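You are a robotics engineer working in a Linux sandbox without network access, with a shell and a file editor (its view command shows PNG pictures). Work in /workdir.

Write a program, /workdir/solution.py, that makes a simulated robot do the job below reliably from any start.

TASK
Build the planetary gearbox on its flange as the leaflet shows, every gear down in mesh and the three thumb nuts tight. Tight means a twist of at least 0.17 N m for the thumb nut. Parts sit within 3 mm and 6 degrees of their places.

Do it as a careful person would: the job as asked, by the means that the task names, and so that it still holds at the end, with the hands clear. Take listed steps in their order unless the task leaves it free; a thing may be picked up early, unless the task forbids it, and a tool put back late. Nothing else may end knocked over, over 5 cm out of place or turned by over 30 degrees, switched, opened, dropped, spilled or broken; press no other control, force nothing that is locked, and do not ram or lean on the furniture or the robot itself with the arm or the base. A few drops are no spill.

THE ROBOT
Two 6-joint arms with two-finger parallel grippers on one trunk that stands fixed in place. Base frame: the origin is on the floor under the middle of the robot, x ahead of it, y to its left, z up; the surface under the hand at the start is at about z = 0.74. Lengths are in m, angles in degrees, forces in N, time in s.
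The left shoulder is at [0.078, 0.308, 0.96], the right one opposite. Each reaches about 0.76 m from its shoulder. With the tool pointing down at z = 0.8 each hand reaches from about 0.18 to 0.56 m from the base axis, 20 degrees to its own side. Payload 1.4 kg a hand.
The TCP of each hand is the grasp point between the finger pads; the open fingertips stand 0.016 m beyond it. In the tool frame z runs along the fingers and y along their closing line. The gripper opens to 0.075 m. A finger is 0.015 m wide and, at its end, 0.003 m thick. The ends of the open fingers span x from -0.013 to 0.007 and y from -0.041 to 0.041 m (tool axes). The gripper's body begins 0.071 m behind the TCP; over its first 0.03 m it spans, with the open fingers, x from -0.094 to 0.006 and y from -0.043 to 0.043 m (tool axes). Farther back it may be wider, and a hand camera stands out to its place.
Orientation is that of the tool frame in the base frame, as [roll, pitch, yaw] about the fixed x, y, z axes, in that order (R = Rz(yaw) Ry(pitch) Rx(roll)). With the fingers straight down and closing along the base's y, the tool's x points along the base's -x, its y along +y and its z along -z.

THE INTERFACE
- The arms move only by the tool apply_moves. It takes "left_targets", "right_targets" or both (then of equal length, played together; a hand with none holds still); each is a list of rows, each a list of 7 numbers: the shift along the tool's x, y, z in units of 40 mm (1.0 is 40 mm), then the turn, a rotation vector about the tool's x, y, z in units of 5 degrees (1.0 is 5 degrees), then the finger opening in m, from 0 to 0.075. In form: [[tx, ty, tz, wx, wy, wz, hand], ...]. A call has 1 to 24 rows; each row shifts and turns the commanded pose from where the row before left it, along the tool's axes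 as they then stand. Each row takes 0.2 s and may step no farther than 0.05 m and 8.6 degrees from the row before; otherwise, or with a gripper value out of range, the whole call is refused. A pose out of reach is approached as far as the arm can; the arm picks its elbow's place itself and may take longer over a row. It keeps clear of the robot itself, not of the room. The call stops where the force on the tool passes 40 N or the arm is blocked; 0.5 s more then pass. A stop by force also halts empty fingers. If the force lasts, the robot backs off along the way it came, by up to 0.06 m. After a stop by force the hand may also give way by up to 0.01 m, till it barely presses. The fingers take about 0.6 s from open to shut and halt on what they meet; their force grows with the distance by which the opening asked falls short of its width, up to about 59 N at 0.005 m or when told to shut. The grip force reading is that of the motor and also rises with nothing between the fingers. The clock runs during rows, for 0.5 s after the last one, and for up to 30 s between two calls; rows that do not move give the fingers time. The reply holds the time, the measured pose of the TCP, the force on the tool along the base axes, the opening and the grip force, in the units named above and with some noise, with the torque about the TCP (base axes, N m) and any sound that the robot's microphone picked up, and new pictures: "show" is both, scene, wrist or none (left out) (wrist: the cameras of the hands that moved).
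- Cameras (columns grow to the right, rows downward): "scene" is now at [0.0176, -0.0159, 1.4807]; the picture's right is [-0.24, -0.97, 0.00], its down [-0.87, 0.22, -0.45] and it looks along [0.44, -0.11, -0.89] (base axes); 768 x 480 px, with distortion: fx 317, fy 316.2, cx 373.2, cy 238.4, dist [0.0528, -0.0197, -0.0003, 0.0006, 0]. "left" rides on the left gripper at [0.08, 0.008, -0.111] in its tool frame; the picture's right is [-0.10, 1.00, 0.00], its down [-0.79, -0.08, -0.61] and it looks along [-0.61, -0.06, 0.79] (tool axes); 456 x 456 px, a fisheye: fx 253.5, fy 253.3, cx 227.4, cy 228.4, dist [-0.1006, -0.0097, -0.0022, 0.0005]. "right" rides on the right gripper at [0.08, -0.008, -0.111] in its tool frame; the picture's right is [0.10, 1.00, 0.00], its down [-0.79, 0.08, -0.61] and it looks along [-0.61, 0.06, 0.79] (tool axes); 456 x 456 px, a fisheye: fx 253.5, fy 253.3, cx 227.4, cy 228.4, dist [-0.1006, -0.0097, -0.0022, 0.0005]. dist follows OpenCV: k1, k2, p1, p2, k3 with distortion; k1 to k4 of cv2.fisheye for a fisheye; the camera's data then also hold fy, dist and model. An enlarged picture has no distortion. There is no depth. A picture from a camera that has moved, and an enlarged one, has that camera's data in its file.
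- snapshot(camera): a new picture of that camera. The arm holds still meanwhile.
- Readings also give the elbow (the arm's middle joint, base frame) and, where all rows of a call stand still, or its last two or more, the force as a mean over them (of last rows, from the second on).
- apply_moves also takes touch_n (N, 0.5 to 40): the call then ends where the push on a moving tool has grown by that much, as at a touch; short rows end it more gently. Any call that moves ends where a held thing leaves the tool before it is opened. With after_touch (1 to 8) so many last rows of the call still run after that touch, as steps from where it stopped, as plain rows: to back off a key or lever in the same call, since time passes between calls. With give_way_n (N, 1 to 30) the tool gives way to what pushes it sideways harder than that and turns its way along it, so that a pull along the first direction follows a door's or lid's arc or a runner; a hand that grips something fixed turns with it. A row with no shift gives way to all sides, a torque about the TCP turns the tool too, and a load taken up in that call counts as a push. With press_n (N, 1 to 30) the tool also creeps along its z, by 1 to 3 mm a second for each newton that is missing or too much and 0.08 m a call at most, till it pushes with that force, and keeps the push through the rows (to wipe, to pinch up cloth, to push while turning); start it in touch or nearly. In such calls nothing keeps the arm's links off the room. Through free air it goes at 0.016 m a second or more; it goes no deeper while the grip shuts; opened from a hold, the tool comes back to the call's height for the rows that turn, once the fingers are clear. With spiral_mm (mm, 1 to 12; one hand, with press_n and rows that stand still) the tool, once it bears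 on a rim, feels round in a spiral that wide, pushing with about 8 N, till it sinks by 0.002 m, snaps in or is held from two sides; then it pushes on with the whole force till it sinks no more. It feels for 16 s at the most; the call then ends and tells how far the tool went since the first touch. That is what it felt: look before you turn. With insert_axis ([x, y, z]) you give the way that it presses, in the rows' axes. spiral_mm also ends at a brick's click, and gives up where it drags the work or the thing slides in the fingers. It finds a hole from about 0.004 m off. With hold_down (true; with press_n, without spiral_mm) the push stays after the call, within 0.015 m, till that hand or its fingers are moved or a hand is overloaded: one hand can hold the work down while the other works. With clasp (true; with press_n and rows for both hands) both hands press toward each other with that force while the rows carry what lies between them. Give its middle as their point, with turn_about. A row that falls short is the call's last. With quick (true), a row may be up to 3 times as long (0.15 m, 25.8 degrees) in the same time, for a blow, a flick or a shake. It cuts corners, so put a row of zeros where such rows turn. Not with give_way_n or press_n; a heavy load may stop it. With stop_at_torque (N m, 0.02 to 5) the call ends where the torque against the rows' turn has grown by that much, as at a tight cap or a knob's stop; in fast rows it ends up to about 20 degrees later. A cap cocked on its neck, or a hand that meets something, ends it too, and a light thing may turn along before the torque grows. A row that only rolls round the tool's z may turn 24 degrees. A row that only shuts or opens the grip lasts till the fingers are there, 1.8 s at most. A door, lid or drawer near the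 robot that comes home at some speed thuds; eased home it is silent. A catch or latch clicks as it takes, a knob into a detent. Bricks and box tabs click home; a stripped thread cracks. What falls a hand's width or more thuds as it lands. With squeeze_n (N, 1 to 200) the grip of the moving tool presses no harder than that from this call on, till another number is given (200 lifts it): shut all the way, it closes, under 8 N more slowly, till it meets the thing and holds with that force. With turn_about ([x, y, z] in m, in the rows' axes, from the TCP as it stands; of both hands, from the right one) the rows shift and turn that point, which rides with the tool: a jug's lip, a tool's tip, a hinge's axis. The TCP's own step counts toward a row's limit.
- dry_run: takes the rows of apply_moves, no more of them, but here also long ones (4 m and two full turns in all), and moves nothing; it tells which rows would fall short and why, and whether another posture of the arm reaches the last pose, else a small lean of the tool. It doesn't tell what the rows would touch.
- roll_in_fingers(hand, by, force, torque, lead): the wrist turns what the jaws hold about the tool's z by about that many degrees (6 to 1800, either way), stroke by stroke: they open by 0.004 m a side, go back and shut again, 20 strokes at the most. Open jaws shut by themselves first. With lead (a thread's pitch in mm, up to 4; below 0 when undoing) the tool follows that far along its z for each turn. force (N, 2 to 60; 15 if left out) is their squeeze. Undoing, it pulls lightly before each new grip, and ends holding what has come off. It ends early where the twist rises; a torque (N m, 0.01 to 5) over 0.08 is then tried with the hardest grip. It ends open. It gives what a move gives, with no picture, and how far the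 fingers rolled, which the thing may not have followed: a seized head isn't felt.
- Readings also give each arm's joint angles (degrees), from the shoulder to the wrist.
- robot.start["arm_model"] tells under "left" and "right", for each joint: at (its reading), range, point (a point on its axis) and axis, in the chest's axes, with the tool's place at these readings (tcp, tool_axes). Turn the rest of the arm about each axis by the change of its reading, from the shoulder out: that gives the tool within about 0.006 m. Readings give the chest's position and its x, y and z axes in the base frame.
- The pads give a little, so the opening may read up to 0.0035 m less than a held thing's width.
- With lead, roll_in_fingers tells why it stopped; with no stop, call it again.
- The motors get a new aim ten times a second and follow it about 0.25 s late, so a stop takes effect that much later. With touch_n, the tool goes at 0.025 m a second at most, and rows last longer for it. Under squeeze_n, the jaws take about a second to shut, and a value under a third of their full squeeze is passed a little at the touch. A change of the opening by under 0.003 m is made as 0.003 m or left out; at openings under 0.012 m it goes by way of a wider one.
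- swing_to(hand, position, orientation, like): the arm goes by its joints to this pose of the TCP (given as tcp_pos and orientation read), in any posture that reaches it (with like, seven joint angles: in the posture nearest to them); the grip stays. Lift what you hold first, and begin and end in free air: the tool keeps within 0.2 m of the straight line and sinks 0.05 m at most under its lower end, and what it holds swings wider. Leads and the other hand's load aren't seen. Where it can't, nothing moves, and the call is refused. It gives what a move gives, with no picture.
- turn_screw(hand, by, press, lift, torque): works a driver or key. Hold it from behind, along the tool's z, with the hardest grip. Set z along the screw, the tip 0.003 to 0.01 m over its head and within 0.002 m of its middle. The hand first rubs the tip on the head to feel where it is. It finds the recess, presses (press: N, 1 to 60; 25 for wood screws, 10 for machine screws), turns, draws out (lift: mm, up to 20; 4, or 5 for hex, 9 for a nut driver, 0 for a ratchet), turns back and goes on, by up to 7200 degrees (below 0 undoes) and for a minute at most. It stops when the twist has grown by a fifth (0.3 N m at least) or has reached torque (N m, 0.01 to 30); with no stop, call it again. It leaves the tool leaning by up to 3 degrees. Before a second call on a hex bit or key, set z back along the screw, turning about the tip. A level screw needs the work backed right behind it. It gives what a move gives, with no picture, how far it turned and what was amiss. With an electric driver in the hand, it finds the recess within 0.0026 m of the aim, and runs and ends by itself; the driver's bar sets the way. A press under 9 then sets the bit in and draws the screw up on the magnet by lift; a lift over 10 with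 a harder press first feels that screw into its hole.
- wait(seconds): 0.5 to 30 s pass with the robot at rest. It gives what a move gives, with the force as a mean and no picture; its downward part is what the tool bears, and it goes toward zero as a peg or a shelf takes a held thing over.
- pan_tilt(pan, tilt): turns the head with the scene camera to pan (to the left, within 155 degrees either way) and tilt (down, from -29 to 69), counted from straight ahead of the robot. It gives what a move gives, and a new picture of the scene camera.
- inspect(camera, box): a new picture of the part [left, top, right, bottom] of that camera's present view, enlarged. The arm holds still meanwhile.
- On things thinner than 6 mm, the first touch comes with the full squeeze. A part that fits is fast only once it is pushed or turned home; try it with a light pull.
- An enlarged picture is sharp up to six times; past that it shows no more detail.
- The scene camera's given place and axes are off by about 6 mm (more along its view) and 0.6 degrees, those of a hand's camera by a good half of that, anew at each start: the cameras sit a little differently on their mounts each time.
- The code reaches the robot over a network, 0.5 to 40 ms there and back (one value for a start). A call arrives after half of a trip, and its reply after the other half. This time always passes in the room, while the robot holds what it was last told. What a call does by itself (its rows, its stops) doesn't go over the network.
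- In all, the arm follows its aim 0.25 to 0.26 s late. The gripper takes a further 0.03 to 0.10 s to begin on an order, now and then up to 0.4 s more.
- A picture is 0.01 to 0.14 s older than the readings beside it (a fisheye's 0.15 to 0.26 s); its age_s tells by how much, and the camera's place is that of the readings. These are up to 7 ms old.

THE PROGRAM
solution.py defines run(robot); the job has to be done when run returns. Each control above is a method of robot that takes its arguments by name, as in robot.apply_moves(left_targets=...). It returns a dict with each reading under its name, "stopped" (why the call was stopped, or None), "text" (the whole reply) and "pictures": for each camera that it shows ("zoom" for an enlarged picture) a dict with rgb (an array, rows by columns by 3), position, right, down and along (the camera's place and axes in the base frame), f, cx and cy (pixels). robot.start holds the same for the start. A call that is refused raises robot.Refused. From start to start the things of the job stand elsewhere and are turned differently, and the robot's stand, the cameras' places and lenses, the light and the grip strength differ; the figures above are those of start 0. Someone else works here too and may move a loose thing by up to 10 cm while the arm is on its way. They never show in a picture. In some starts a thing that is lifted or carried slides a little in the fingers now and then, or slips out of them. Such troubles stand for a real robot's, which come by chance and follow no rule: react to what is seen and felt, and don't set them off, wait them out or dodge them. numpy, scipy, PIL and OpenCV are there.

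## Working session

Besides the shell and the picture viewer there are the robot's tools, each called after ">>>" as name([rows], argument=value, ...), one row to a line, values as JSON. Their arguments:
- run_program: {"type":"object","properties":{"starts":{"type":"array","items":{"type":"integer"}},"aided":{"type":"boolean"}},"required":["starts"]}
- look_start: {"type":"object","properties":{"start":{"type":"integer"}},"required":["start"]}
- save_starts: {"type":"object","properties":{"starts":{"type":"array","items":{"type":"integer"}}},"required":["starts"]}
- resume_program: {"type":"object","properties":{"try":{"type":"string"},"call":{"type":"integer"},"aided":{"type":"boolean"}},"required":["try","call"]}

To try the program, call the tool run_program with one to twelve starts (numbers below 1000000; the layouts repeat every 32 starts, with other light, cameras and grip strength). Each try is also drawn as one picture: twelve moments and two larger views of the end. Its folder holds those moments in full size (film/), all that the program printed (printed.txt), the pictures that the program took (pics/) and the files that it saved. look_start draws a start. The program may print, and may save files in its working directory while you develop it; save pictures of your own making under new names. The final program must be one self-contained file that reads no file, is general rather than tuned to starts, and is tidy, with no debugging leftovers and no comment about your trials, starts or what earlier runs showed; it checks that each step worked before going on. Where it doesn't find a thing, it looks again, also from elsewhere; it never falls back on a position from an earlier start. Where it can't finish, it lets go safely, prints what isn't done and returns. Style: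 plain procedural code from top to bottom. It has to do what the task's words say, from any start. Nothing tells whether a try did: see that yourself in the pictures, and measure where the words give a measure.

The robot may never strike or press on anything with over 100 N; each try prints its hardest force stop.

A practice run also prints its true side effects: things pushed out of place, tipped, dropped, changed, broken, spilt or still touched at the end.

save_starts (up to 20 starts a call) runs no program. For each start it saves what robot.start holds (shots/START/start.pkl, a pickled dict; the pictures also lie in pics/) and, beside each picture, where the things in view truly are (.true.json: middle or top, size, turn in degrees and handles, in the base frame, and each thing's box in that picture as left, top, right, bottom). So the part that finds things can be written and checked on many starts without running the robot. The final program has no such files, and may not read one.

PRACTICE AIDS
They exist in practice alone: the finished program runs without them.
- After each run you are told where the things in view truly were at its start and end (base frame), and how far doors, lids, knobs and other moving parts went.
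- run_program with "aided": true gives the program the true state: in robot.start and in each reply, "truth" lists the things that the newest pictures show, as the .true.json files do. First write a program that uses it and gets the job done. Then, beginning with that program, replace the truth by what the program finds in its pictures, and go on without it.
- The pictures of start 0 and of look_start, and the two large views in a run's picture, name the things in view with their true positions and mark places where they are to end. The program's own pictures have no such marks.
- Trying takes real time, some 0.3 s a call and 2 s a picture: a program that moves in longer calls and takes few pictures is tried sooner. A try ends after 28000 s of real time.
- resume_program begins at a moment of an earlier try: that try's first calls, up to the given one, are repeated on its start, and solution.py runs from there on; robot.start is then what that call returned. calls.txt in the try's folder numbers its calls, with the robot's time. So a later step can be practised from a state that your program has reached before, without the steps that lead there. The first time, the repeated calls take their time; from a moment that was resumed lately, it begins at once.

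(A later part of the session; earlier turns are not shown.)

```bash
cd /workdir && ls && cat build.sh && wc -l src/* && grep -n "def pull_to" -A45 src/70_handle.py
```

```text
__pycache__
build.sh
dev
old
pics
runs
shots
solution.py
src
start0
#!/bin/bash
# build.sh [extra files]  -> debug build;  build.sh final -> stripped build
cd /workdir
if [ "$1" = final ]; then cat $(grep -L '^#DBGFILE' src/*.py) | grep -v '#DBG' > solution.py
else cat src/*.py "$@" > solution.py; fi
python3 -m py_compile solution.py && wc -l solution.py; date
     7 src/00_head.py
    72 src/05_dbg.py
    70 src/10_geom.py
   310 src/20_arm.py
   126 src/30_shapes.py
   175 src/35_parts.py
   216 src/40_fit.py
   121 src/50_look.py
   237 src/55_survey.py
   321 src/60_plan.py
   350 src/70_handle.py
   217 src/80_build.py
    97 src/85_nuts.py
   168 src/87_hunt.py
   134 src/90_run.py
  2621 total
319:def pull_to(arm, T):
320-    """Moves toward T against a load, letting the aim run ahead of the joints by as much as it takes. Returns whether it got there."""
321-    most, distances = np.array([5, 6, 8, 20, 20, 10]) * DEG, [np.inf] * 10
322-    for _ in range(18):
323-        left = difference(T, tool_now(arm))
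324-        distances.append(norm(left[:2]))
325-        if distances[-1] < 4:
326-            return True
327-        if distances[-11] - distances[-1] < 2:
328-            break
329-        left[:2] *= min(1, 9 / norm(left[:2]))
330-        q = joints_for(arm, nudged(tool_now(arm), left), arm["now"])
331-        if q is None:
332-            break
333-        aim = arm["now"] + (arm["aim"] + q - 2 * arm["now"]).clip(-most, most)
334-        if room_to_trunk(arm, aim) < BERTH / 2:
335-            break
336-        if send(arm, [(aim + arm["aim"]) / 2, aim, aim]):
337-            raise RuntimeError("the flange would not slide")
338-        trace("   pull", difference(T, tool_now(arm)) / SC, "lead", (arm["aim"] - arm["now"]) / DEG)  #DBG
339-    return False
340-
341-
342-def fit_drawn_flange(arm, flange):
343-    view = look(arm, middle_of(flange), 90)
344-    stud = frame(apply(tool_now(arm), PAD))
345-    swung = [U @ inverse(stud) @ flange["T"] for U in spun(stud, 55 * DEG, 3.5 * DEG)]
346-    T, support, _ = search([view], group_of(flange), swung, disc_of_shifts(24, 3.5), 3.5, allowed(20, 4, 3, 20))
347-    trace("drawn", support, T[:3, 3], "tilt", tilt_of(T) / DEG)  #DBG
348-    trace_fit(view, group_of(flange), T, [], support)  #DBG
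349-    if support > 0.45:
350-        move_thing(flange, level(T))
```

```bash
cd /workdir && cat src/00_head.py src/10_geom.py src/20_arm.py
```

```text
"""Builds the planetary gearbox of the leaflet on its flange."""
import functools

import cv2
import numpy as np
from scipy.spatial import ConvexHull
from scipy.spatial.transform import Rotation


# ---------------------------------------------------------------- geometry (mm and radians)

DEG = np.pi / 180
UP = np.array([0.0, 0.0, 1.0])


def turn(vector):
    return cv2.Rodrigues(np.asarray(vector, float))[0]


def turn_vector(R):
    return Rotation.from_matrix(R).as_rotvec()


def frame(p=(0, 0, 0), R=np.eye(3)):
    T = np.eye(4)
    T[:3, :3], T[:3, 3] = R, p
    return T


def upright(x=0.0, y=0.0, z=0.0, yaw=0.0):
    return frame((x, y, z), turn((0, 0, yaw)))


def inverse(T):
    return frame(-T[:3, :3].T @ T[:3, 3], T[:3, :3].T)


def apply(T, P):
    return np.asarray(P, float) @ T[:3, :3].T + T[:3, 3]


def shifted(T, d):
    return frame(T[:3, 3] + d, T[:3, :3])


def nudged(T, d):
    """T shifted by d[:3] and turned about its own origin by d[3:], both in the outer frame's axes."""
    return frame(T[:3, 3] + d[:3], turn(d[3:]) @ T[:3, :3])


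def difference(A, B):
    """The nudge that takes B to A."""
    return np.r_[A[:3, 3] - B[:3, 3], turn_vector(A[:3, :3] @ B[:3, :3].T)]


def yaw_of(T):
    return np.arctan2(T[1, 0] - T[0, 1], T[0, 0] + T[1, 1])


def tilt_of(T):
    return np.arccos(np.clip(T[2, 2], -1, 1))


def wrap(angle, period=2 * np.pi):
    return (angle + period / 2) % period - period / 2


def polar(radius, angle, z=0.0):
    return np.array([radius * np.cos(angle), radius * np.sin(angle), z])


def norm(v):
    return np.linalg.norm(v, axis=-1)


def unit(v):
    return v / np.maximum(norm(v), 1e-12)[..., None]


# ---------------------------------------------------------------- the arms: where they are

HANDS = ("left", "right")
JOINTS = [0, 1, 3, 4, 5, 6]
POINTING_DOWN = np.diag([-1.0, 1.0, -1.0])
OPEN, EMPTY = 75.0, 6.0
TABLE = 740.0
FELL_SHORT = "the arm fell short"
# The share of a motor's lag behind its aim by which the link in turn lags behind the motor's reading.
GIVE = np.array([0.3, 0.05, 0.04, 0.09, 0.14, 0.12])
# How far an aim must lead each joint to overcome its friction, upward and downward.
PLAY = np.array([[0.45, 1.2, 0.85, 0.85, 0.72, 0.8], [-0.45, -1.45, -1.2, -0.72, -0.72, -0.8]]) * DEG
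STIFFNESS = np.array([80, 80, 80, 8, 8, 8]) * 1000.0  # N mm per radian
# What each arm learns from its pictures: six joint offsets, five sags, a shift of its foot, and how the landmark that it looks at is off.
USUAL_ERRORS = np.r_[np.zeros(6), np.array([0.2, 0.9, 0.2, 1.4, 1.2]) * DEG, np.zeros(9)]
ERROR_SPREAD = np.r_[np.array([1.2, 1.5, 1.5, 2, 2, 2, 0.4, 0.5, 0.5, 0.7, 0.7]) * DEG, 8, 8, 1.5, 3, 3, 2.5, np.array([0.25, 0.25, 5]) * DEG]
# Balls round the fingertips, the camera, the gripper's body and the wrist: their middles in the tool's frame and their radii.
HAND_BALLS = np.array([(0, 42, 10, 18), (0, -42, 10, 18), (85, 0, -122, 25), (-36, 10, -71, 74), (-36, -10, -71, 74), (-44, 0, -194, 61)], float)
TRUNK_CORNER, BERTH = np.array([150.0, 425.0, 851.0]), 14.0
arms = {}


def set_up_arm(robot, hand):
    start = robot.start
    model = start["arm_model"][hand]
    chest = np.array(start["chest position"]) * 1000
    tool = frame(np.array(model["tcp"]) * 1000 + chest, Rotation.from_matrix(np.array(model["tool_axes"]).T).as_matrix())
    arm = {"hand": hand, "side": 1 if hand == "left" else -1, "robot": robot, "tool": tool, "sent": tool,
           "at": np.array(model["at"])[JOINTS] * DEG, "limits": (np.array(model["range"])[JOINTS] + [1, -1]) * DEG,
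           "points": np.array(model["point"])[JOINTS] * 1000 + chest, "axes": unit(np.array(model["axis"])[JOINTS]),
           "grip": OPEN, "lens": make_view(start["pictures"][hand]), "play": PLAY.copy(), "held": None, "parked": False, "calibrated": False,
           "errors": USUAL_ERRORS.copy(), "doubt": np.diag(ERROR_SPREAD ** 2), "landmark": None}
    arm["aim"], arm["stops"] = arm["at"].copy(), arm["limits"].copy()
    arm["mount"] = arm["given mount"] = inverse(tool) @ arm["lens"]["given"]
    arms[hand] = arm
    take_readings(arm, start)


def chain(arm, q):
    """The tool's pose at the joint angles q, with each joint's point and axis."""
    R, p, points, axes = np.eye(3), np.zeros(3), [], []
    for point, axis, angle in zip(arm["points"], arm["axes"], q - arm["at"]):
        points.append(R @ point + p)
        axes.append(R @ axis)
        R = R @ turn(axis * angle)
        p = points[-1] - R @ point
    return frame(p, R) @ arm["tool"], np.array(points), np.array(axes)


def read_pose(arm, q):
    return chain(arm, q)[0]


def jacobian(arm, q, p=None):
    """How a frame at p (the TCP if left out) that rides with the tool moves with each joint."""
    T, points, axes = chain(arm, q)
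    return np.vstack([np.cross(axes, (T[:3, 3] if p is None else p) - points).T, axes.T])


def error_terms(arm, q):
    """How each offset and each sag bends the joints at q."""
    T, points, axes = chain(arm, q)
    hand, loaded = apply(T, [-30, 0, -110]), [1, 1, 2, 3, 4]
    terms = np.eye(6, 11)
    terms[loaded, range(6, 11)] = np.cross(np.array([hand, points[2], hand, hand, hand]) - points[loaded], axes[loaded])[:, 2] / 300
    return terms


def true_pose(arm, q):
    return shifted(read_pose(arm, q + error_terms(arm, q) @ arm["errors"][:11]), arm["errors"][11:14])


def tool_now(arm):
    return true_pose(arm, arm["now"])


def joints_for(arm, T, q, spare=2 * DEG):
    """Joint readings near q at which the tool truly is at T, or None where it can't get there with room to spare."""
    scale = np.array([1, 1, 1, 200, 200, 200.0])
    for _ in range(25):
        miss = difference(T, true_pose(arm, q)) * scale
        if norm(miss) < 0.03:
            return q if within_limits(arm, q, spare) else None
        J = jacobian(arm, q) * scale[:, None]
        step = np.linalg.solve(J.T @ J + 20 * np.eye(6), J.T @ miss)
        q = q + step * min(1, 0.5 / np.abs(step).max())
    return None


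def room_to_trunk(arm, q):
    """How much nearer to its trunk and upper arm the robot would let the hand come. It goes by the joints' readings q."""
    T, points, _ = chain(arm, q)
    balls, upper_arm = apply(T, HAND_BALLS[:, :3]), unit(points[2] - points[1])
    to_trunk = norm((np.abs(balls) - TRUNK_CORNER).clip(0))
    to_arm = norm(np.cross(balls - points[1], upper_arm)) - 37
    return (np.minimum(to_trunk, to_arm) - HAND_BALLS[:, 3]).min()


def reachable(arm, T, spare=2 * DEG):
    """As joints_for, from the posture that the arm usually has there."""
    way, side = bearing(arm, T[:3, 3]), arm["side"]
    q = joints_for(arm, T, np.array([-side * way, 45 * DEG, 75 * DEG, 50 * DEG, 90 * DEG, side * wrap(heading_of(T) - way)]), spare)
    return q if q is not None and room_to_trunk(arm, q) > BERTH else None


def within_limits(arm, q, spare):
    """Whether the readings q and the true angles both are within the joints' ranges, with the elbow well bent."""
    both, ranges = np.array([q, q + error_terms(arm, q) @ arm["errors"][:11]]), np.array([arm["stops"], arm["limits"]])
    return bool((both > ranges[..., 0] + spare).all() and (both < ranges[..., 1] - spare).all() and q[2] > 26 * DEG + spare)


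def take_readings(arm, reply):
    """The joint readings are rounded coarsely, so they are sharpened with the reading of the tool's pose."""
    hand = arm["hand"]
    q = np.array(reply[hand + "_joint angles"])[JOINTS] * DEG
    T = frame(np.array(reply[hand + "_tcp_pos"]) * 1000, Rotation.from_euler("xyz", reply[hand + "_orientation"], degrees=True).as_matrix())
    weight = np.array([10, 10, 10, 2000, 2000, 2000])
    J = np.vstack([jacobian(arm, q) * weight[:, None], 2000 * np.eye(6)])
    arm["q"] = q + np.linalg.lstsq(J, np.r_[difference(T, read_pose(arm, q)) * weight, np.zeros(6)], rcond=None)[0]
    arm["now"] = arm["q"] - GIVE * (arm["aim"] - arm["q"]).clip(-6 * DEG, 6 * DEG)
    LOG.append(dict(kind="read", hand=hand, q=q, T=T))  #DBG
    arm["width"] = reply[hand + "_width"] * 1000
    arm["squeeze"] = reply[hand + "_finger_force"]
    arm["force"] = np.array(reply.get(hand + "_mean force", reply[hand + "_wrist_force"]))  #DBG
    arm["moment"] = np.array(reply[hand + "_moment"])
    arm["t"] = reply["t"]  #DBG


def tool_pose(p, yaw, lean=0.0):
    """The tool pointing down at p, its camera looking toward yaw, its tips swung forward by lean."""
    return frame(p, turn((0, 0, yaw)) @ turn((0, -lean, 0)) @ POINTING_DOWN)


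def heading_of(T):
    return np.arctan2(-T[0, 1], T[1, 1])


def bearing(arm, p):
    return np.arctan2(p[1] - arm["points"][0][1], p[0] - arm["points"][0][0])


def distance_from(arm, p):
    return norm(p[..., :2] - arm["points"][0][:2])


def nearest_arm(p):
    return min(arms.values(), key=lambda arm: distance_from(arm, p))


def out_from(arm, radius, angle, z):
    return arm["points"][0] * [1, 1, 0] + polar(radius, angle, z)


# ---------------------------------------------------------------- the arms: moving them against their friction

def send(arm, aims, grip=None, **options):
    """Plays joint aims as rows. Returns why the robot stopped, or None."""
    arm["grip"] = arm["grip"] if grip is None else float(np.clip(grip, 0, OPEN))
    path = [arm["aim"]]
    for q in aims:
        d, last = difference(read_pose(arm, q), read_pose(arm, path[-1])), path[-1]
        count = int(max(norm(d[:3]) / 45, norm(d[3:]) / (8 * DEG))) + 1
        path += [last + (q - last) * k / count for k in range(1, count + 1)]
    for first in range(1, len(path), 24):
        rows, piece = [], path[first:first + 24]
        for q in piece:
            T = read_pose(arm, q)
            step = inverse(arm["sent"]) @ T
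            rows.append([*map(float, step[:3, 3] / 40), *map(float, turn_vector(step[:3, :3]) / (5 * DEG)), arm["grip"] / 1000])
            arm["sent"] = T
        reply = arm["robot"].apply_moves(**{arm["hand"] + "_targets": rows}, **options)
        arm["aim"] = piece[-1].copy()
        take_readings(arm, reply)
        trace_move(arm, piece, reply)  #DBG
        reached = min(range(first, first + len(piece)), key=lambda row: norm(path[row] - arm["q"])) if reply["stopped"] else len(path) + 1
        arm["a moment ago"] = path[np.clip(reached - 2, 0, len(path) - 1)]
        if reply["stopped"]:
            regain_aim(arm)
            return reply["stopped"]
    return None


def regain_aim(arm):
    """After a call that moved the aim by itself, sets it to where the arm stands."""
    arm["aim"] = arm["q"].copy()
    arm["sent"] = read_pose(arm, arm["aim"])
    angles = Rotation.from_matrix(arm["sent"][:3, :3]).as_euler("xyz", degrees=True)
    try:
        reply = arm["robot"].swing_to(hand=arm["hand"], position=(arm["sent"][:3, 3] / 1000).tolist(), orientation=angles.tolist(),
                                      like=np.insert(arm["aim"] / DEG, 2, 0).tolist())
    except arm["robot"].Refused:
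        trace("STOP swing refused")  #DBG
        reply = arm["robot"].wait(seconds=0.5)
    take_readings(arm, reply)


def resting_aim(arm, q):
    return q + arm["play"].mean(0)


def leading_aim(arm, q, way):
    return q + np.where(way > 0, arm["play"][0], np.where(way < 0, arm["play"][1], arm["play"].mean(0)))


def relax(arm, rows=2, grip=None):
    """Sets the aim to the middle of each joint's play, where the joints neither creep nor push."""
    return send(arm, [resting_aim(arm, arm["now"])] * rows, grip)


def drive(arm, path, grip=None, hold=2, free=True, press=0.0):
    """Follows a path of joint angles, with the aim leading each joint by its play. In free air it learns that play.

    With press it also bears down with so many newtons."""
    marks, way, ways = arm["now"].copy(), np.zeros(6), []
    for q in path:
        moved = np.where(way * (q - marks) > 0, way, np.sign(q - marks) * (np.abs(q - marks) > 0.15 * DEG))
        marks, way = np.where(moved != 0, q, marks), np.where(moved != 0, moved, way)
        ways.append(way)
    begin = arm["now"]
    loaded = lambda q: q - press * jacobian(arm, q)[2] / STIFFNESS
    aims = [leading_aim(arm, loaded(q), w) for q, w in zip(path, ways[1:] + ways[-1:])]
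    stopped = send(arm, [resting_aim(arm, loaded(begin)) / 2 + leading_aim(arm, loaded(begin), ways[0]) / 2] + aims + aims[-1:] * hold, grip)
    if free and hold and not stopped:
        lag = arm["aim"] - arm["q"]
        held_up = np.abs(lag) > 2.4 * np.abs(PLAY).max(0) + 0.9 * DEG
        if held_up.any():
            trace("STOP fell short", lag / DEG, arm["q"] / DEG)  #DBG
            at_stop = held_up[:, None] & (np.abs(arm["limits"] - arm["q"][:, None]) < 11 * DEG) & (np.outer(lag, [-1, 1]) > 0)
            arm["stops"] = np.where(at_stop, arm["q"][:, None], arm["stops"])
            regain_aim(arm)
            return FELL_SHORT
        recent = (path[-1] - ([begin] + path)[-min(4, len(path) + 1)]) * way > 0.5 * DEG
        for joint in np.flatnonzero(recent):
            side = int(way[joint] < 0)
            play = np.clip(arm["aim"][joint] - arm["now"][joint], *np.sort(PLAY[side, joint] * np.array([-0.2, 2.0])))
            arm["play"][side, joint] += 0.3 * (play - arm["play"][side, joint])
    return stopped


def eased(count):
    """Shares of a way that begins and ends gently, for about so many full steps."""
    speeds = np.minimum(np.minimum(np.arange(1, count + 3), np.arange(count + 2, 0, -1)), 3.0)
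    return np.cumsum(speeds) / speeds.sum()


def straight_path(arm, A, B, q, step=12.0):
    """Joint angles that take the tool straight from A to B, or None."""
    d, path = difference(B, A), []
    for share in eased(int(max(norm(d[:3]) / step, norm(d[3:]) / (5 * DEG)))):
        q = joints_for(arm, nudged(A, d * share), q)
        if q is None:
            return None
        path.append(q)
    return path


def joint_path(arm, a, b):
    d = difference(read_pose(arm, b), read_pose(arm, a))
    count = max(norm(d[:3]) / 35, norm(d[3:]) / (6.5 * DEG), np.abs(b - a).max() / (8 * DEG))
    return [a + (b - a) * share for share in eased(int(count))]


def go_straight(arm, T, step=12.0, grip=None, hold=2, free=True):
    """Returns whether the tool could go the whole way."""
    path = straight_path(arm, tool_now(arm), T, arm["now"], step)
    return path is not None and not drive(arm, path, grip, hold, free)


SMALL_STEP_NOISE = np.array([0.1, 0.28, 0.28, 0.1, 0.06, 0.06]) * DEG
CHOICES = [np.array([k >> j & 1 for j in range(6)], bool) for k in range(64)]


def trim_joints(arm, change):
    """Small changes are made by a short kick of the aim, larger ones by a step."""
    kick = (np.abs(change) < 0.45 * DEG) & (SMALL_STEP_NOISE < 0.2 * DEG)
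    rest = resting_aim(arm, arm["now"] + change)
    step = leading_aim(arm, arm["now"] + change, change)
    kicked = rest + np.sign(change) * np.array([0.8, 0, 0, 1.1, 0.95, 1.05]) * DEG + change * [1.1, 0, 0, 1.6, 1.8, 1.7]
    steps = [np.where(kick, rest, step)] * (0 if (kick | (change == 0)).all() else 3)
    send(arm, steps + [np.where(kick, kicked, step), rest, rest])


def settle(arm, T, point, tolerance, last_joint=None):
    """Trims the joints till a point of the tool is where T puts it, within the allowed shifts and turns.

    What last_joint would have to do for that is left for later. Returns how many trims it took."""
    for trims in range(8):
        here, there = tool_now(arm) @ frame(point), T @ frame(point)
        miss = difference(there, here) / tolerance
        J = jacobian(arm, arm["now"], here[:3, 3]) / tolerance[:, None]
        if last_joint is not None:
            across = np.eye(6) - np.outer(unit(J[:, last_joint]), unit(J[:, last_joint]))
            miss, J = across @ miss, across @ J
        options = []
        for chosen in CHOICES:
            if last_joint is None or not chosen[last_joint]:
                change = np.zeros(6)
                change[chosen] = np.linalg.lstsq(J[:, chosen], miss, rcond=None)[0]
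                noise = (SMALL_STEP_NOISE + 0.12 * np.abs(change).clip(0, DEG)) * chosen * norm(J.T)
                options.append((norm(miss - J @ change) ** 2 + 0.7 * norm(noise) ** 2, change))
        cost, change = min(options, key=lambda option: option[0])
        if norm(miss) < 1 or cost > norm(miss) ** 2 - 0.35:
            break
        before = arm["now"]  #DBG
        trim_joints(arm, change)
        LOG.append(dict(kind="trim", want=change, got=arm["now"] - before, hand=arm["hand"], tag=CUR["tag"]))  #DBG
    trace("   settled", trims, miss * tolerance / SC)  #DBG
    return trims
```

```bash
cd /workdir && cat src/60_plan.py
```

```text
# ---------------------------------------------------------------- keeping clear, and choosing grips and places

PAD = np.array([-0.5, 0.0, 16.0])
# The gripper's body, the wrist and the camera on its stalk, as boxes in the tool's frame with some room round them.
HAND_BOXES = np.array([[(-100, -50, -101), (12, 50, -66)], [(-100, -55, -300), (15, 55, -101)],
                       [(8, -28, -148), (97, 28, -96)], [(80, -28, -148), (110, 28, -111)]], float)
CAMERA_CORNERS = [(x, y, z) for x, z in ((90, -103), (103.5, -121), (85, -137)) for y in (-22, 22)]
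# For each kind: how far from its axis it is gripped, how high the fingertips are for building it in and for moving it, its width there.
GRIP = {"flange": (49, 27, 27, 5), "bush": (0, 12, 7, 38), "blue": (0, 19, 19, 58), "orange": (0, 17, 13, 58),
        "ring": (39.3, 15.5, 13, 9.5), "planet": (0, 10, 4, 26.3), "red": (0, 26, 26, 9.8), "cover": (0, 16.5, 16.5, 26),
        "nut": (0, 4.5, 3, 23.6)}
BUILDING_LEANS = (0, 8, 16)
MOVING_LEANS = (0, 10, 20, 28, 36, 42, 47, 51, 54, 55)
# How far from upright a part may be let go and still come to stand.
LEEWAY = {"blue": 5, "orange": 14, "red": 22, "planet": 32, "bush": 38, "nut": 42, "ring": 42, "cover": 35}
work = {"spot": None, "setbacks": 0, "unsure": True, "lost": []}
dice = np.random.default_rng(0)


def corners_of(boxes):
    return np.array([(x, y, z) for low, high in boxes for x in (low[0], high[0]) for y in (low[1], high[1]) for z in (low[2], high[2])])


def obstacles(p=None, skip=None):
    near = [apply(thing["T"], SHAPES[thing["kind"]]["skin"]) for thing in things if thing["where"] != "hand" and thing is not skip]
    points = np.vstack(near + [np.zeros((1, 3))])
    return points if p is None else points[norm(points[:, :2] - p[:2]) < np.clip(130 + 2 * (points[:, 2] - p[2]), 130, 350)]


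def load_boxes(arm):
    if not arm["held"]:
        return np.zeros((0, 2, 3))
    points = apply(arm["hold"], SHAPES[arm["held"]["kind"]]["skin"])
    return np.array([[points.min(0), points.max(0)]])


def lowest(T, width, load=()):
    """How high above the table the lowest point of the hand and its load is."""
    fingers = [(x, side * width / 2, z) for z, back, front, _, _ in FINGER for x in (back, front) for side in (1, -1)]
    return apply(T, np.vstack([fingers, CAMERA_CORNERS, corners_of([*HAND_BOXES[:2], *load])]))[:, 2].min() - TABLE


def clearance(T, width, points, load=()):
    """How far the hand at T, opened to width, stays from the points."""
    if len(points) == 0:
        return 99.0
    P = apply(inverse(T), points)
    back, front, inner, outer = (np.interp(-P[:, 2], -FINGER[:, 0], FINGER[:, k]) for k in (1, 2, 3, 4))
    across = np.abs(P[:, 1]) - width / 2
    gaps = np.stack([np.maximum(0.72 * (back - P[:, 0]), P[:, 0] - front), np.maximum(inner - across, across - outer),
                     np.maximum(P[:, 2] - 16, -70 - P[:, 2])], 1)
    return min(norm(gap.clip(0)).min() for gap in [gaps] + [np.maximum(low - P, P - high) for low, high in [*HAND_BOXES, *load]])


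def raised(arm, T, height, pull, righted):
    """Joint angles for the pose T lifted that high above the table and about that far drawn in, or None."""
    way = bearing(arm, T[:3, 3])
    if righted:
        T = tool_pose(T[:3, 3], way + np.clip(wrap(heading_of(T) - way), -80 * DEG, 80 * DEG), 10 * DEG)
    lift = max(0, height - lowest(T, arm["grip"], load_boxes(arm))) * UP
    for inward in sorted(range(-60, 400, 20), key=lambda inward: abs(inward - pull - 5)):
        q = reachable(arm, shifted(T, lift - polar(min(inward, max(0, distance_from(arm, T[:3, 3]) - 280)), way)))
        if q is not None:
            return q
    return None


def route(arm, T, height, pull, climb, righted):
    """Joint angles to T by way of raised poses. It climbs to T from so far off."""
    here = tool_now(arm)
    way = difference(T, here) * [1, 1, 0, 1, 1, 1]
    ahead = [nudged(here, way * (1 - climb / norm(way[:2])))] if 0 < climb < norm(way[:2]) else []
    stations = [raised(arm, U, height, pull, righted) for U in [here, *ahead, T] if height]
    if righted:
        stations = [raised(arm, here, height / 2, 0, False), *stations, raised(arm, T, height / 2, 0, False)]
    stations = [arm["now"]] + [q for q in stations if q is not None] + [reachable(arm, T)]
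    if stations[-1] is None:
        raise RuntimeError("a pose is out of reach")
    return [q for a, b in zip(stations, stations[1:]) if np.abs(a - b).max() > 0.2 * DEG or b is stations[-1] for q in joint_path(arm, a, b)]


def clear_route(arm, T, width):
    """The lowest route to T that keeps well clear of everything, or else the roomiest that touches nothing."""
    points, load = obstacles(), load_boxes(arm)
    room_at = lambda U: min(clearance(U, width, points, load), lowest(U, width, load))
    least, options = min(room_at(tool_now(arm)), room_at(T)) - 2, []
    low_ways = [(height, 0, climb, False) for height in (50, 70) for climb in (140, 190, 240)] if arm["held"] and lowest(T, width, load) > 90 else []
    high_ways = [(height, pull, 0, righted) for righted in (False, True) for height, pull in ((75, 0), (135, 0), (135, 80), (160, 200))]
    for way in low_ways + [(0, 0, 0, False)] + high_ways:
        path = route(arm, T, *way)
        marks = [(a + b) / 2 for a, b in zip(path, path[1:])] + path
        poses = [true_pose(arm, q) for q in marks]
        away = np.array([min(norm(U[:3, 3] - T[:3, 3]), norm(U[:3, 3] - tool_now(arm)[:3, 3])) for U in poses])
        room = np.array([room_at(U) - 3 * (room_to_trunk(arm, q) < BERTH) for U, q in zip(poses, marks)])
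        spare = (room - np.minimum(min(least, 14) + 0.3 * away, 20)).min()
        if (room >= np.minimum(least + 0.05 * away, 2)).all():
            options.append((spare, path))
            if spare >= 0:
                break
    trace("   travel", arm["hand"], way, "spare", max([float(o[0]) for o in options], default=-99.0), T[:3, 3])  #DBG
    if not options:
        raise RuntimeError("no clear way was found")
    return max(options, key=lambda option: option[0])[1]


def travel(arm, T, grip=None, alone=True):
    """Takes the hand to T, with the other arm parked."""
    for other in arms.values():
        if alone and other is not arm:
            park(other)
    regain_aim(arm)
    path = clear_route(arm, T, arm["width"] if grip is None else grip)
    arm["parked"] = False
    stopped = drive(arm, path, grip)
    if stopped and (stopped != FELL_SHORT or norm((tool_now(arm) - T)[:3, 3]) > 20):
        raise RuntimeError("the arm was stopped on its way")
    relax(arm)


def park(arm):
    """Swings an arm out to its side, away from the other one and out of the head's view."""
    if not arm["parked"]:
        if not things:
            drawn_in = tool_pose(out_from(arm, 230, bearing(arm, tool_now(arm)[:3, 3]), 990), heading_of(tool_now(arm)))
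            drive(arm, joint_path(arm, arm["now"], reachable(arm, drawn_in)))
        travel(arm, tool_pose(out_from(arm, 240, arm["side"] * 65 * DEG, 960), arm["side"] * 65 * DEG), alone=False)
        arm["parked"] = True


def grips(kind, leans, building):
    """The tool's poses in a part's frame at which it can be gripped, each with its lean."""
    radius, height = GRIP[kind][0], GRIP[kind][1 if building else 2]
    for lean in np.array(leans) * DEG:
        # For the utmost reach, the fingers hold by their very tips and turn a planet's teeth to suit them.
        utmost = lean >= MOVING_LEANS[-1] * DEG
        depth = 0 if utmost else 8 * np.sin(lean) * abs(np.sin(lean))
        for heading in (np.arange(15, 360, 30) if kind == "planet" and not utmost else np.arange(5, 360, 10)) * DEG:
            for way in THIRDS if kind == "flange" else (heading + 90 * DEG, heading - 90 * DEG) if radius else (0,):
                tip = polar(radius, way, height + 7 * abs(np.sin(lean))) + polar(depth, heading)
                yield tool_pose(tip, heading, lean) @ frame(-PAD), lean


def all_grips(kind):
    """As grips, from all sides, for a part that does not stand. A planet can also be taken by its ends."""
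    radius, middle, behind = GRIP[kind][0], np.mean(GRIP[kind][1:3]) + 4.5, frame((-2.5, 0, -12))
    for heading in (np.arange(15, 360, 30) if kind == "planet" else np.arange(5, 360, 10)) * DEG:
        for way in (heading + 90 * DEG, heading - 90 * DEG) if radius else (0,):
            for lean in np.arange(-170, 181, 10) * DEG:
                for height in middle + np.array([0, -2, 2, -4, 4] + [-7, 8, 12] * (kind == "red")):
                    yield tool_pose(polar(radius, way, height), heading, lean) @ behind
        for side in (1, -1) if kind == "planet" else ():
            yield upright(z=WAIST[kind], yaw=heading) @ frame(R=turn((side * 90 * DEG, 0, 0))) @ behind


def room_round(thing):
    return 6 if thing["where"] != "work" else 3.5 if tilt_of(thing["T"]) < 15 * DEG else 2.5


def width_at(kind, G):
    return HEIGHT[kind] if abs(G[2, 1]) > 0.9 else GRIP[kind][3]


def opening_for(kind, room, G=np.eye(4)):
    return min(OPEN, max(14, width_at(kind, G) + 2 * room))


def pose_cost(arm, T, width, points, known, brush=0):
    """How awkward a pose of the hand is; infinite where it is plainly out of reach, or would touch something before the last brush mm."""
    wrist = apply(T, [-44, 0, -240])
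    way = bearing(arm, wrist)
    stretch, twist = norm(wrist - out_from(arm, 20, way, arm["points"][1][2])), abs(wrap(heading_of(T) - way))
    cramp = max(0, 235 - distance_from(arm, T[:3, 3]))
    if stretch > 545 or twist > 108 * DEG or cramp > 115:
        return np.inf
    key = (T[:3] * [200, 200, 200, 1]).round().tobytes()
    if key not in known:
        known[key] = clearance(shifted(T, (3.5 + brush) * UP), width, points) if lowest(T, width) > 1 else 0
    if known[key] < (0.8 if brush else 2.5):
        return np.inf
    return (max(0, stretch - 450) / 40) ** 2 + (cramp / 40) ** 2 + (twist / (70 * DEG)) ** 2 + (max(0, 9 - known[key]) / 3) ** 2


def lean_cost(lean, building):
    return (lean / ((14 if building else 30) * DEG)) ** 2 + (max(0, lean - 42 * DEG) / (7 * DEG)) ** 2 + 2 * (not building and not 0 <= lean < MOVING_LEANS[-1] * DEG)


def can_work_at(arm, T, lift, slack=4):
    """Whether the arm reaches T and the pose lift above it, even if they turn out to lie slack farther off."""
    out = polar(slack, bearing(arm, T[:3, 3]))
    return all(reachable(arm, shifted(T, d), 4 * DEG) is not None for d in (out + lift * UP, out - 4 * UP, -out))


def hidden(thing, T):
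    """Whether the gearbox would hide a thing on the table from the camera of a hand that comes down to T."""
    top = max([TABLE] + [part["T"][2, 3] + HEIGHT[part["kind"]] for part in stack()])
    ray = np.linspace(middle_of(thing), apply(T, [80, 0, -111]) + 25 * UP, 30)
    return thing["where"] == "table" and bool(((norm((ray - the("flange")[0]["T"][:3, 3])[:, :2]) < 56) & (ray[:, 2] < top)).any())


def whim():
    """A random extra cost, so that after repeated setbacks another way is tried."""
    return 8 * dice.random() * (work["setbacks"] > 1)


def plan_transfer(thing, seats, leans, building, hands=HANDS, lift=30):
    """The best arm, grip and seat for taking a thing to one of the seats, given as (cost, pose), or None."""
    kind, options, known = thing["kind"], [], {}
    here = obstacles(thing["T"][:3, 3])
    there = {S[:3, 3].round().tobytes(): S[:3, 3] for _, S in seats}
    there = {key: obstacles(p, thing) for key, p in there.items()}
    for hand in hands:
        arm = arms[hand]
        for G, lean in grips(kind, leans, building):
            cost = pose_cost(arm, thing["T"] @ G, opening_for(kind, room_round(thing)), here, known) + lean_cost(lean, building)
            blind = cost < np.inf and hidden(thing, thing["T"] @ G)
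            if cost < np.inf and not (blind and building):
                options.append((cost + 20 * blind + 0.5 * arm["parked"] + whim(), hand, G))
    plans = []
    for cost, hand, G in sorted(options, key=lambda option: option[0]):
        if plans and cost + min(extra for extra, _ in seats) > plans[0][0]:
            break
        arm, ends = arms[hand], []
        if not can_work_at(arm, thing["T"] @ G, 30):
            continue
        for extra, S in seats:
            if not plans or cost + extra < plans[0][0]:
                ends.append((cost + extra + pose_cost(arm, S @ G, opening_for(kind, 3.5), there[S[:3, 3].round().tobytes()], known), S))
        for total, S in sorted(ends, key=lambda end: end[0])[:6]:
            if total < (plans[0][0] if plans else np.inf) and can_work_at(arm, S @ G, lift, 8 if building else 4):
                plans = [(total, arm, G, S)]
    return plans[0][1:] if plans else None


def plan_righting(thing, hands, brush):
    """As plan_transfer, for standing a part up at a free place, or else for laying it there with its top toward the arm."""
    kind, options, known = thing["kind"], [], {}
    here, leeway, lying = obstacles(thing["T"][:3, 3]), LEEWAY[kind] * DEG, 90 * DEG
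    if kind in TIPPED and tilt_of(thing["T"]) < 140 * DEG:
        lying = TIPPED[kind] * DEG
    for G in all_grips(kind):
        T, width = thing["T"] @ G, opening_for(kind, room_round(thing), G)
        for hand in hands if T[2, 2] < -0.5 and abs(T[2, 1]) < 0.65 else ():
            cost = pose_cost(arms[hand], T, width, here, known, brush) + (T[2, 1] / 0.2) ** 2 + (T[2, 0] / 0.5) ** 2 + whim()
            cost += 20 * (cost < np.inf and hidden(thing, T))
            for lean in np.arange(-40, 41, 10) * DEG if cost < np.inf else ():
                left = tilt_of(tool_pose(UP, 0, lean) @ inverse(G))
                extra = 2 * (left / leeway) ** 2 if left < leeway else 14 + abs(left - lying) / (2 * DEG)
                if extra < 22:
                    options.append((cost + extra + (lean / (30 * DEG)) ** 2, hand, G, lean, left < leeway))
    places, best = [(cost, p, obstacles(p, thing)) for cost, p in free_places(thing)[:30]], (np.inf, None)
    for cost, hand, G, lean, will_stand in sorted(options, key=lambda option: option[0]):
        arm = arms[hand]
        if cost + 1 > best[0]:
            break
        for extra, p, there in places if can_work_at(arm, thing["T"] @ G, 12, 2) else ():
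            for twist in np.arange(-90, 91, 30) * DEG if cost + extra < best[0] else ():
                S = resting_pose(kind, p, (tool_pose(p, bearing(arm, p) + twist, lean) @ inverse(G))[:3, :3])
                astray = 0 if will_stand else abs(wrap(np.arctan2(S[1, 2], S[0, 2]) - bearing(arm, p) - np.pi))
                total = cost + extra + astray / (30 * DEG) + pose_cost(arm, S @ G, opening_for(kind, 6), there, known)
                if total < best[0] and can_work_at(arm, S @ G, 30):
                    best = (total, (arm, G, S))
    return best[1]


def distance_to_way(P, a, b):
    """How far the points P lie, seen from above, from the line between a and b."""
    P, a, way = P[..., :2], a[:2], (b - a)[:2]
    return norm(P - a - np.clip((P - a) @ way / max(way @ way, 1e-9), 0, 1)[..., None] * way)


def in_the_way(P):
    """For each loose thing, whether it would hinder bringing the flange to each of the points P and building there."""
    start = the("flange")[0]["T"][:3, 3]
    loose = [thing for thing in things if thing["where"] == "table" and thing["kind"] not in ("flange", "leaflet")]
    middles, sizes = np.array([middle_of(thing) for thing in loose]).reshape(-1, 3), np.array([SIZE[thing["kind"]] for thing in loose])
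    return loose, np.array([distance_to_way(middles, start, p) < sizes + 78 for p in P])


def handy(p, spare=0):
    """Whether the gearbox can be built with its flange at p."""
    return room_to_edge(p) > 60 + spare and p[0] > 320 + spare and 290 + spare < distance_from(nearest_arm(p), p) < (410 if stack() else 400) - spare


def choose_work_spot():
    """A place for the flange where an upright hand reaches all of it, with few parts to move out of its way."""
    start = the("flange")[0]["T"][:3, 3]
    P = np.vstack([start, GRID[:200:5, 305:560:5].reshape(-1, 3)])
    near, far = np.sort([distance_from(arm, P) for arm in arms.values()], axis=0)
    P, near, far = (x[(room_to_edge(P) > 85) & (P[:, 0] > 335) & (near > 300) & (near < 388)] for x in (P, near, far))
    loose, hinders = in_the_way(P)
    effort = np.array([1.0 if thing["kind"] in GRIP else 1e3 for thing in loose])
    cost = ((near - 355).clip(0) / 22) ** 2 + ((far - 420).clip(0) / 50) ** 2 + hinders @ effort + norm(P - start) / 150
    return P[(cost + whim() / 2 * dice.random(len(P))).argmin()]


def free_places(thing):
    """Free places on the table for a thing, as (cost, point), the cheaper the better it can be built in from there."""
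    P, size = GRID[:270:7, 130:730:7].reshape(-1, 3), SIZE[thing["kind"]]
    room = np.minimum(room_to_edge(P) + 8, distance_to_way(P, the("flange")[0]["T"][:3, 3], work["spot"]) - 72) - size
    for other in things:
        if other["kind"] == "leaflet":
            x, y, _ = apply(inverse(other["T"]), P).T
            room = np.minimum(room, np.maximum(-x, np.abs(y) - 210) - 30 - size)
        elif other is not thing and other["where"] == "table":
            room = np.minimum(room, norm(P[:, :2] - middle_of(other)[:2]) - SIZE[other["kind"]] - size)
    away = np.array([distance_from(arm, P) for arm in builders(thing["moves"])])
    cost = (((away - 420).clip(0) / 22) ** 2 + ((300 - away).clip(0) / 15) ** 2).min(0)
    cost += ((40 - room).clip(0) / 10) ** 2 + ((110 - room_to_edge(P)).clip(0) / 40) ** 2 + norm(P - thing["T"][:3, 3]) / 300
    places = []
    for k in np.argsort(np.where(room > 16, cost, np.inf))[:(room > 16).sum()]:
        if all(norm(P[k] - p) > 45 for _, p in places) and len(places) < 60:
            places.append((cost[k], P[k]))
    return places


def builders(moves=0):
    """The arms that are near enough to the work spot to build in a part that has been moved so often."""
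    nearest, other = sorted(arms.values(), key=lambda arm: distance_from(arm, work["spot"]))
    return [nearest, other] if distance_from(other, work["spot"]) < 465 and moves < 1 else [nearest]
```

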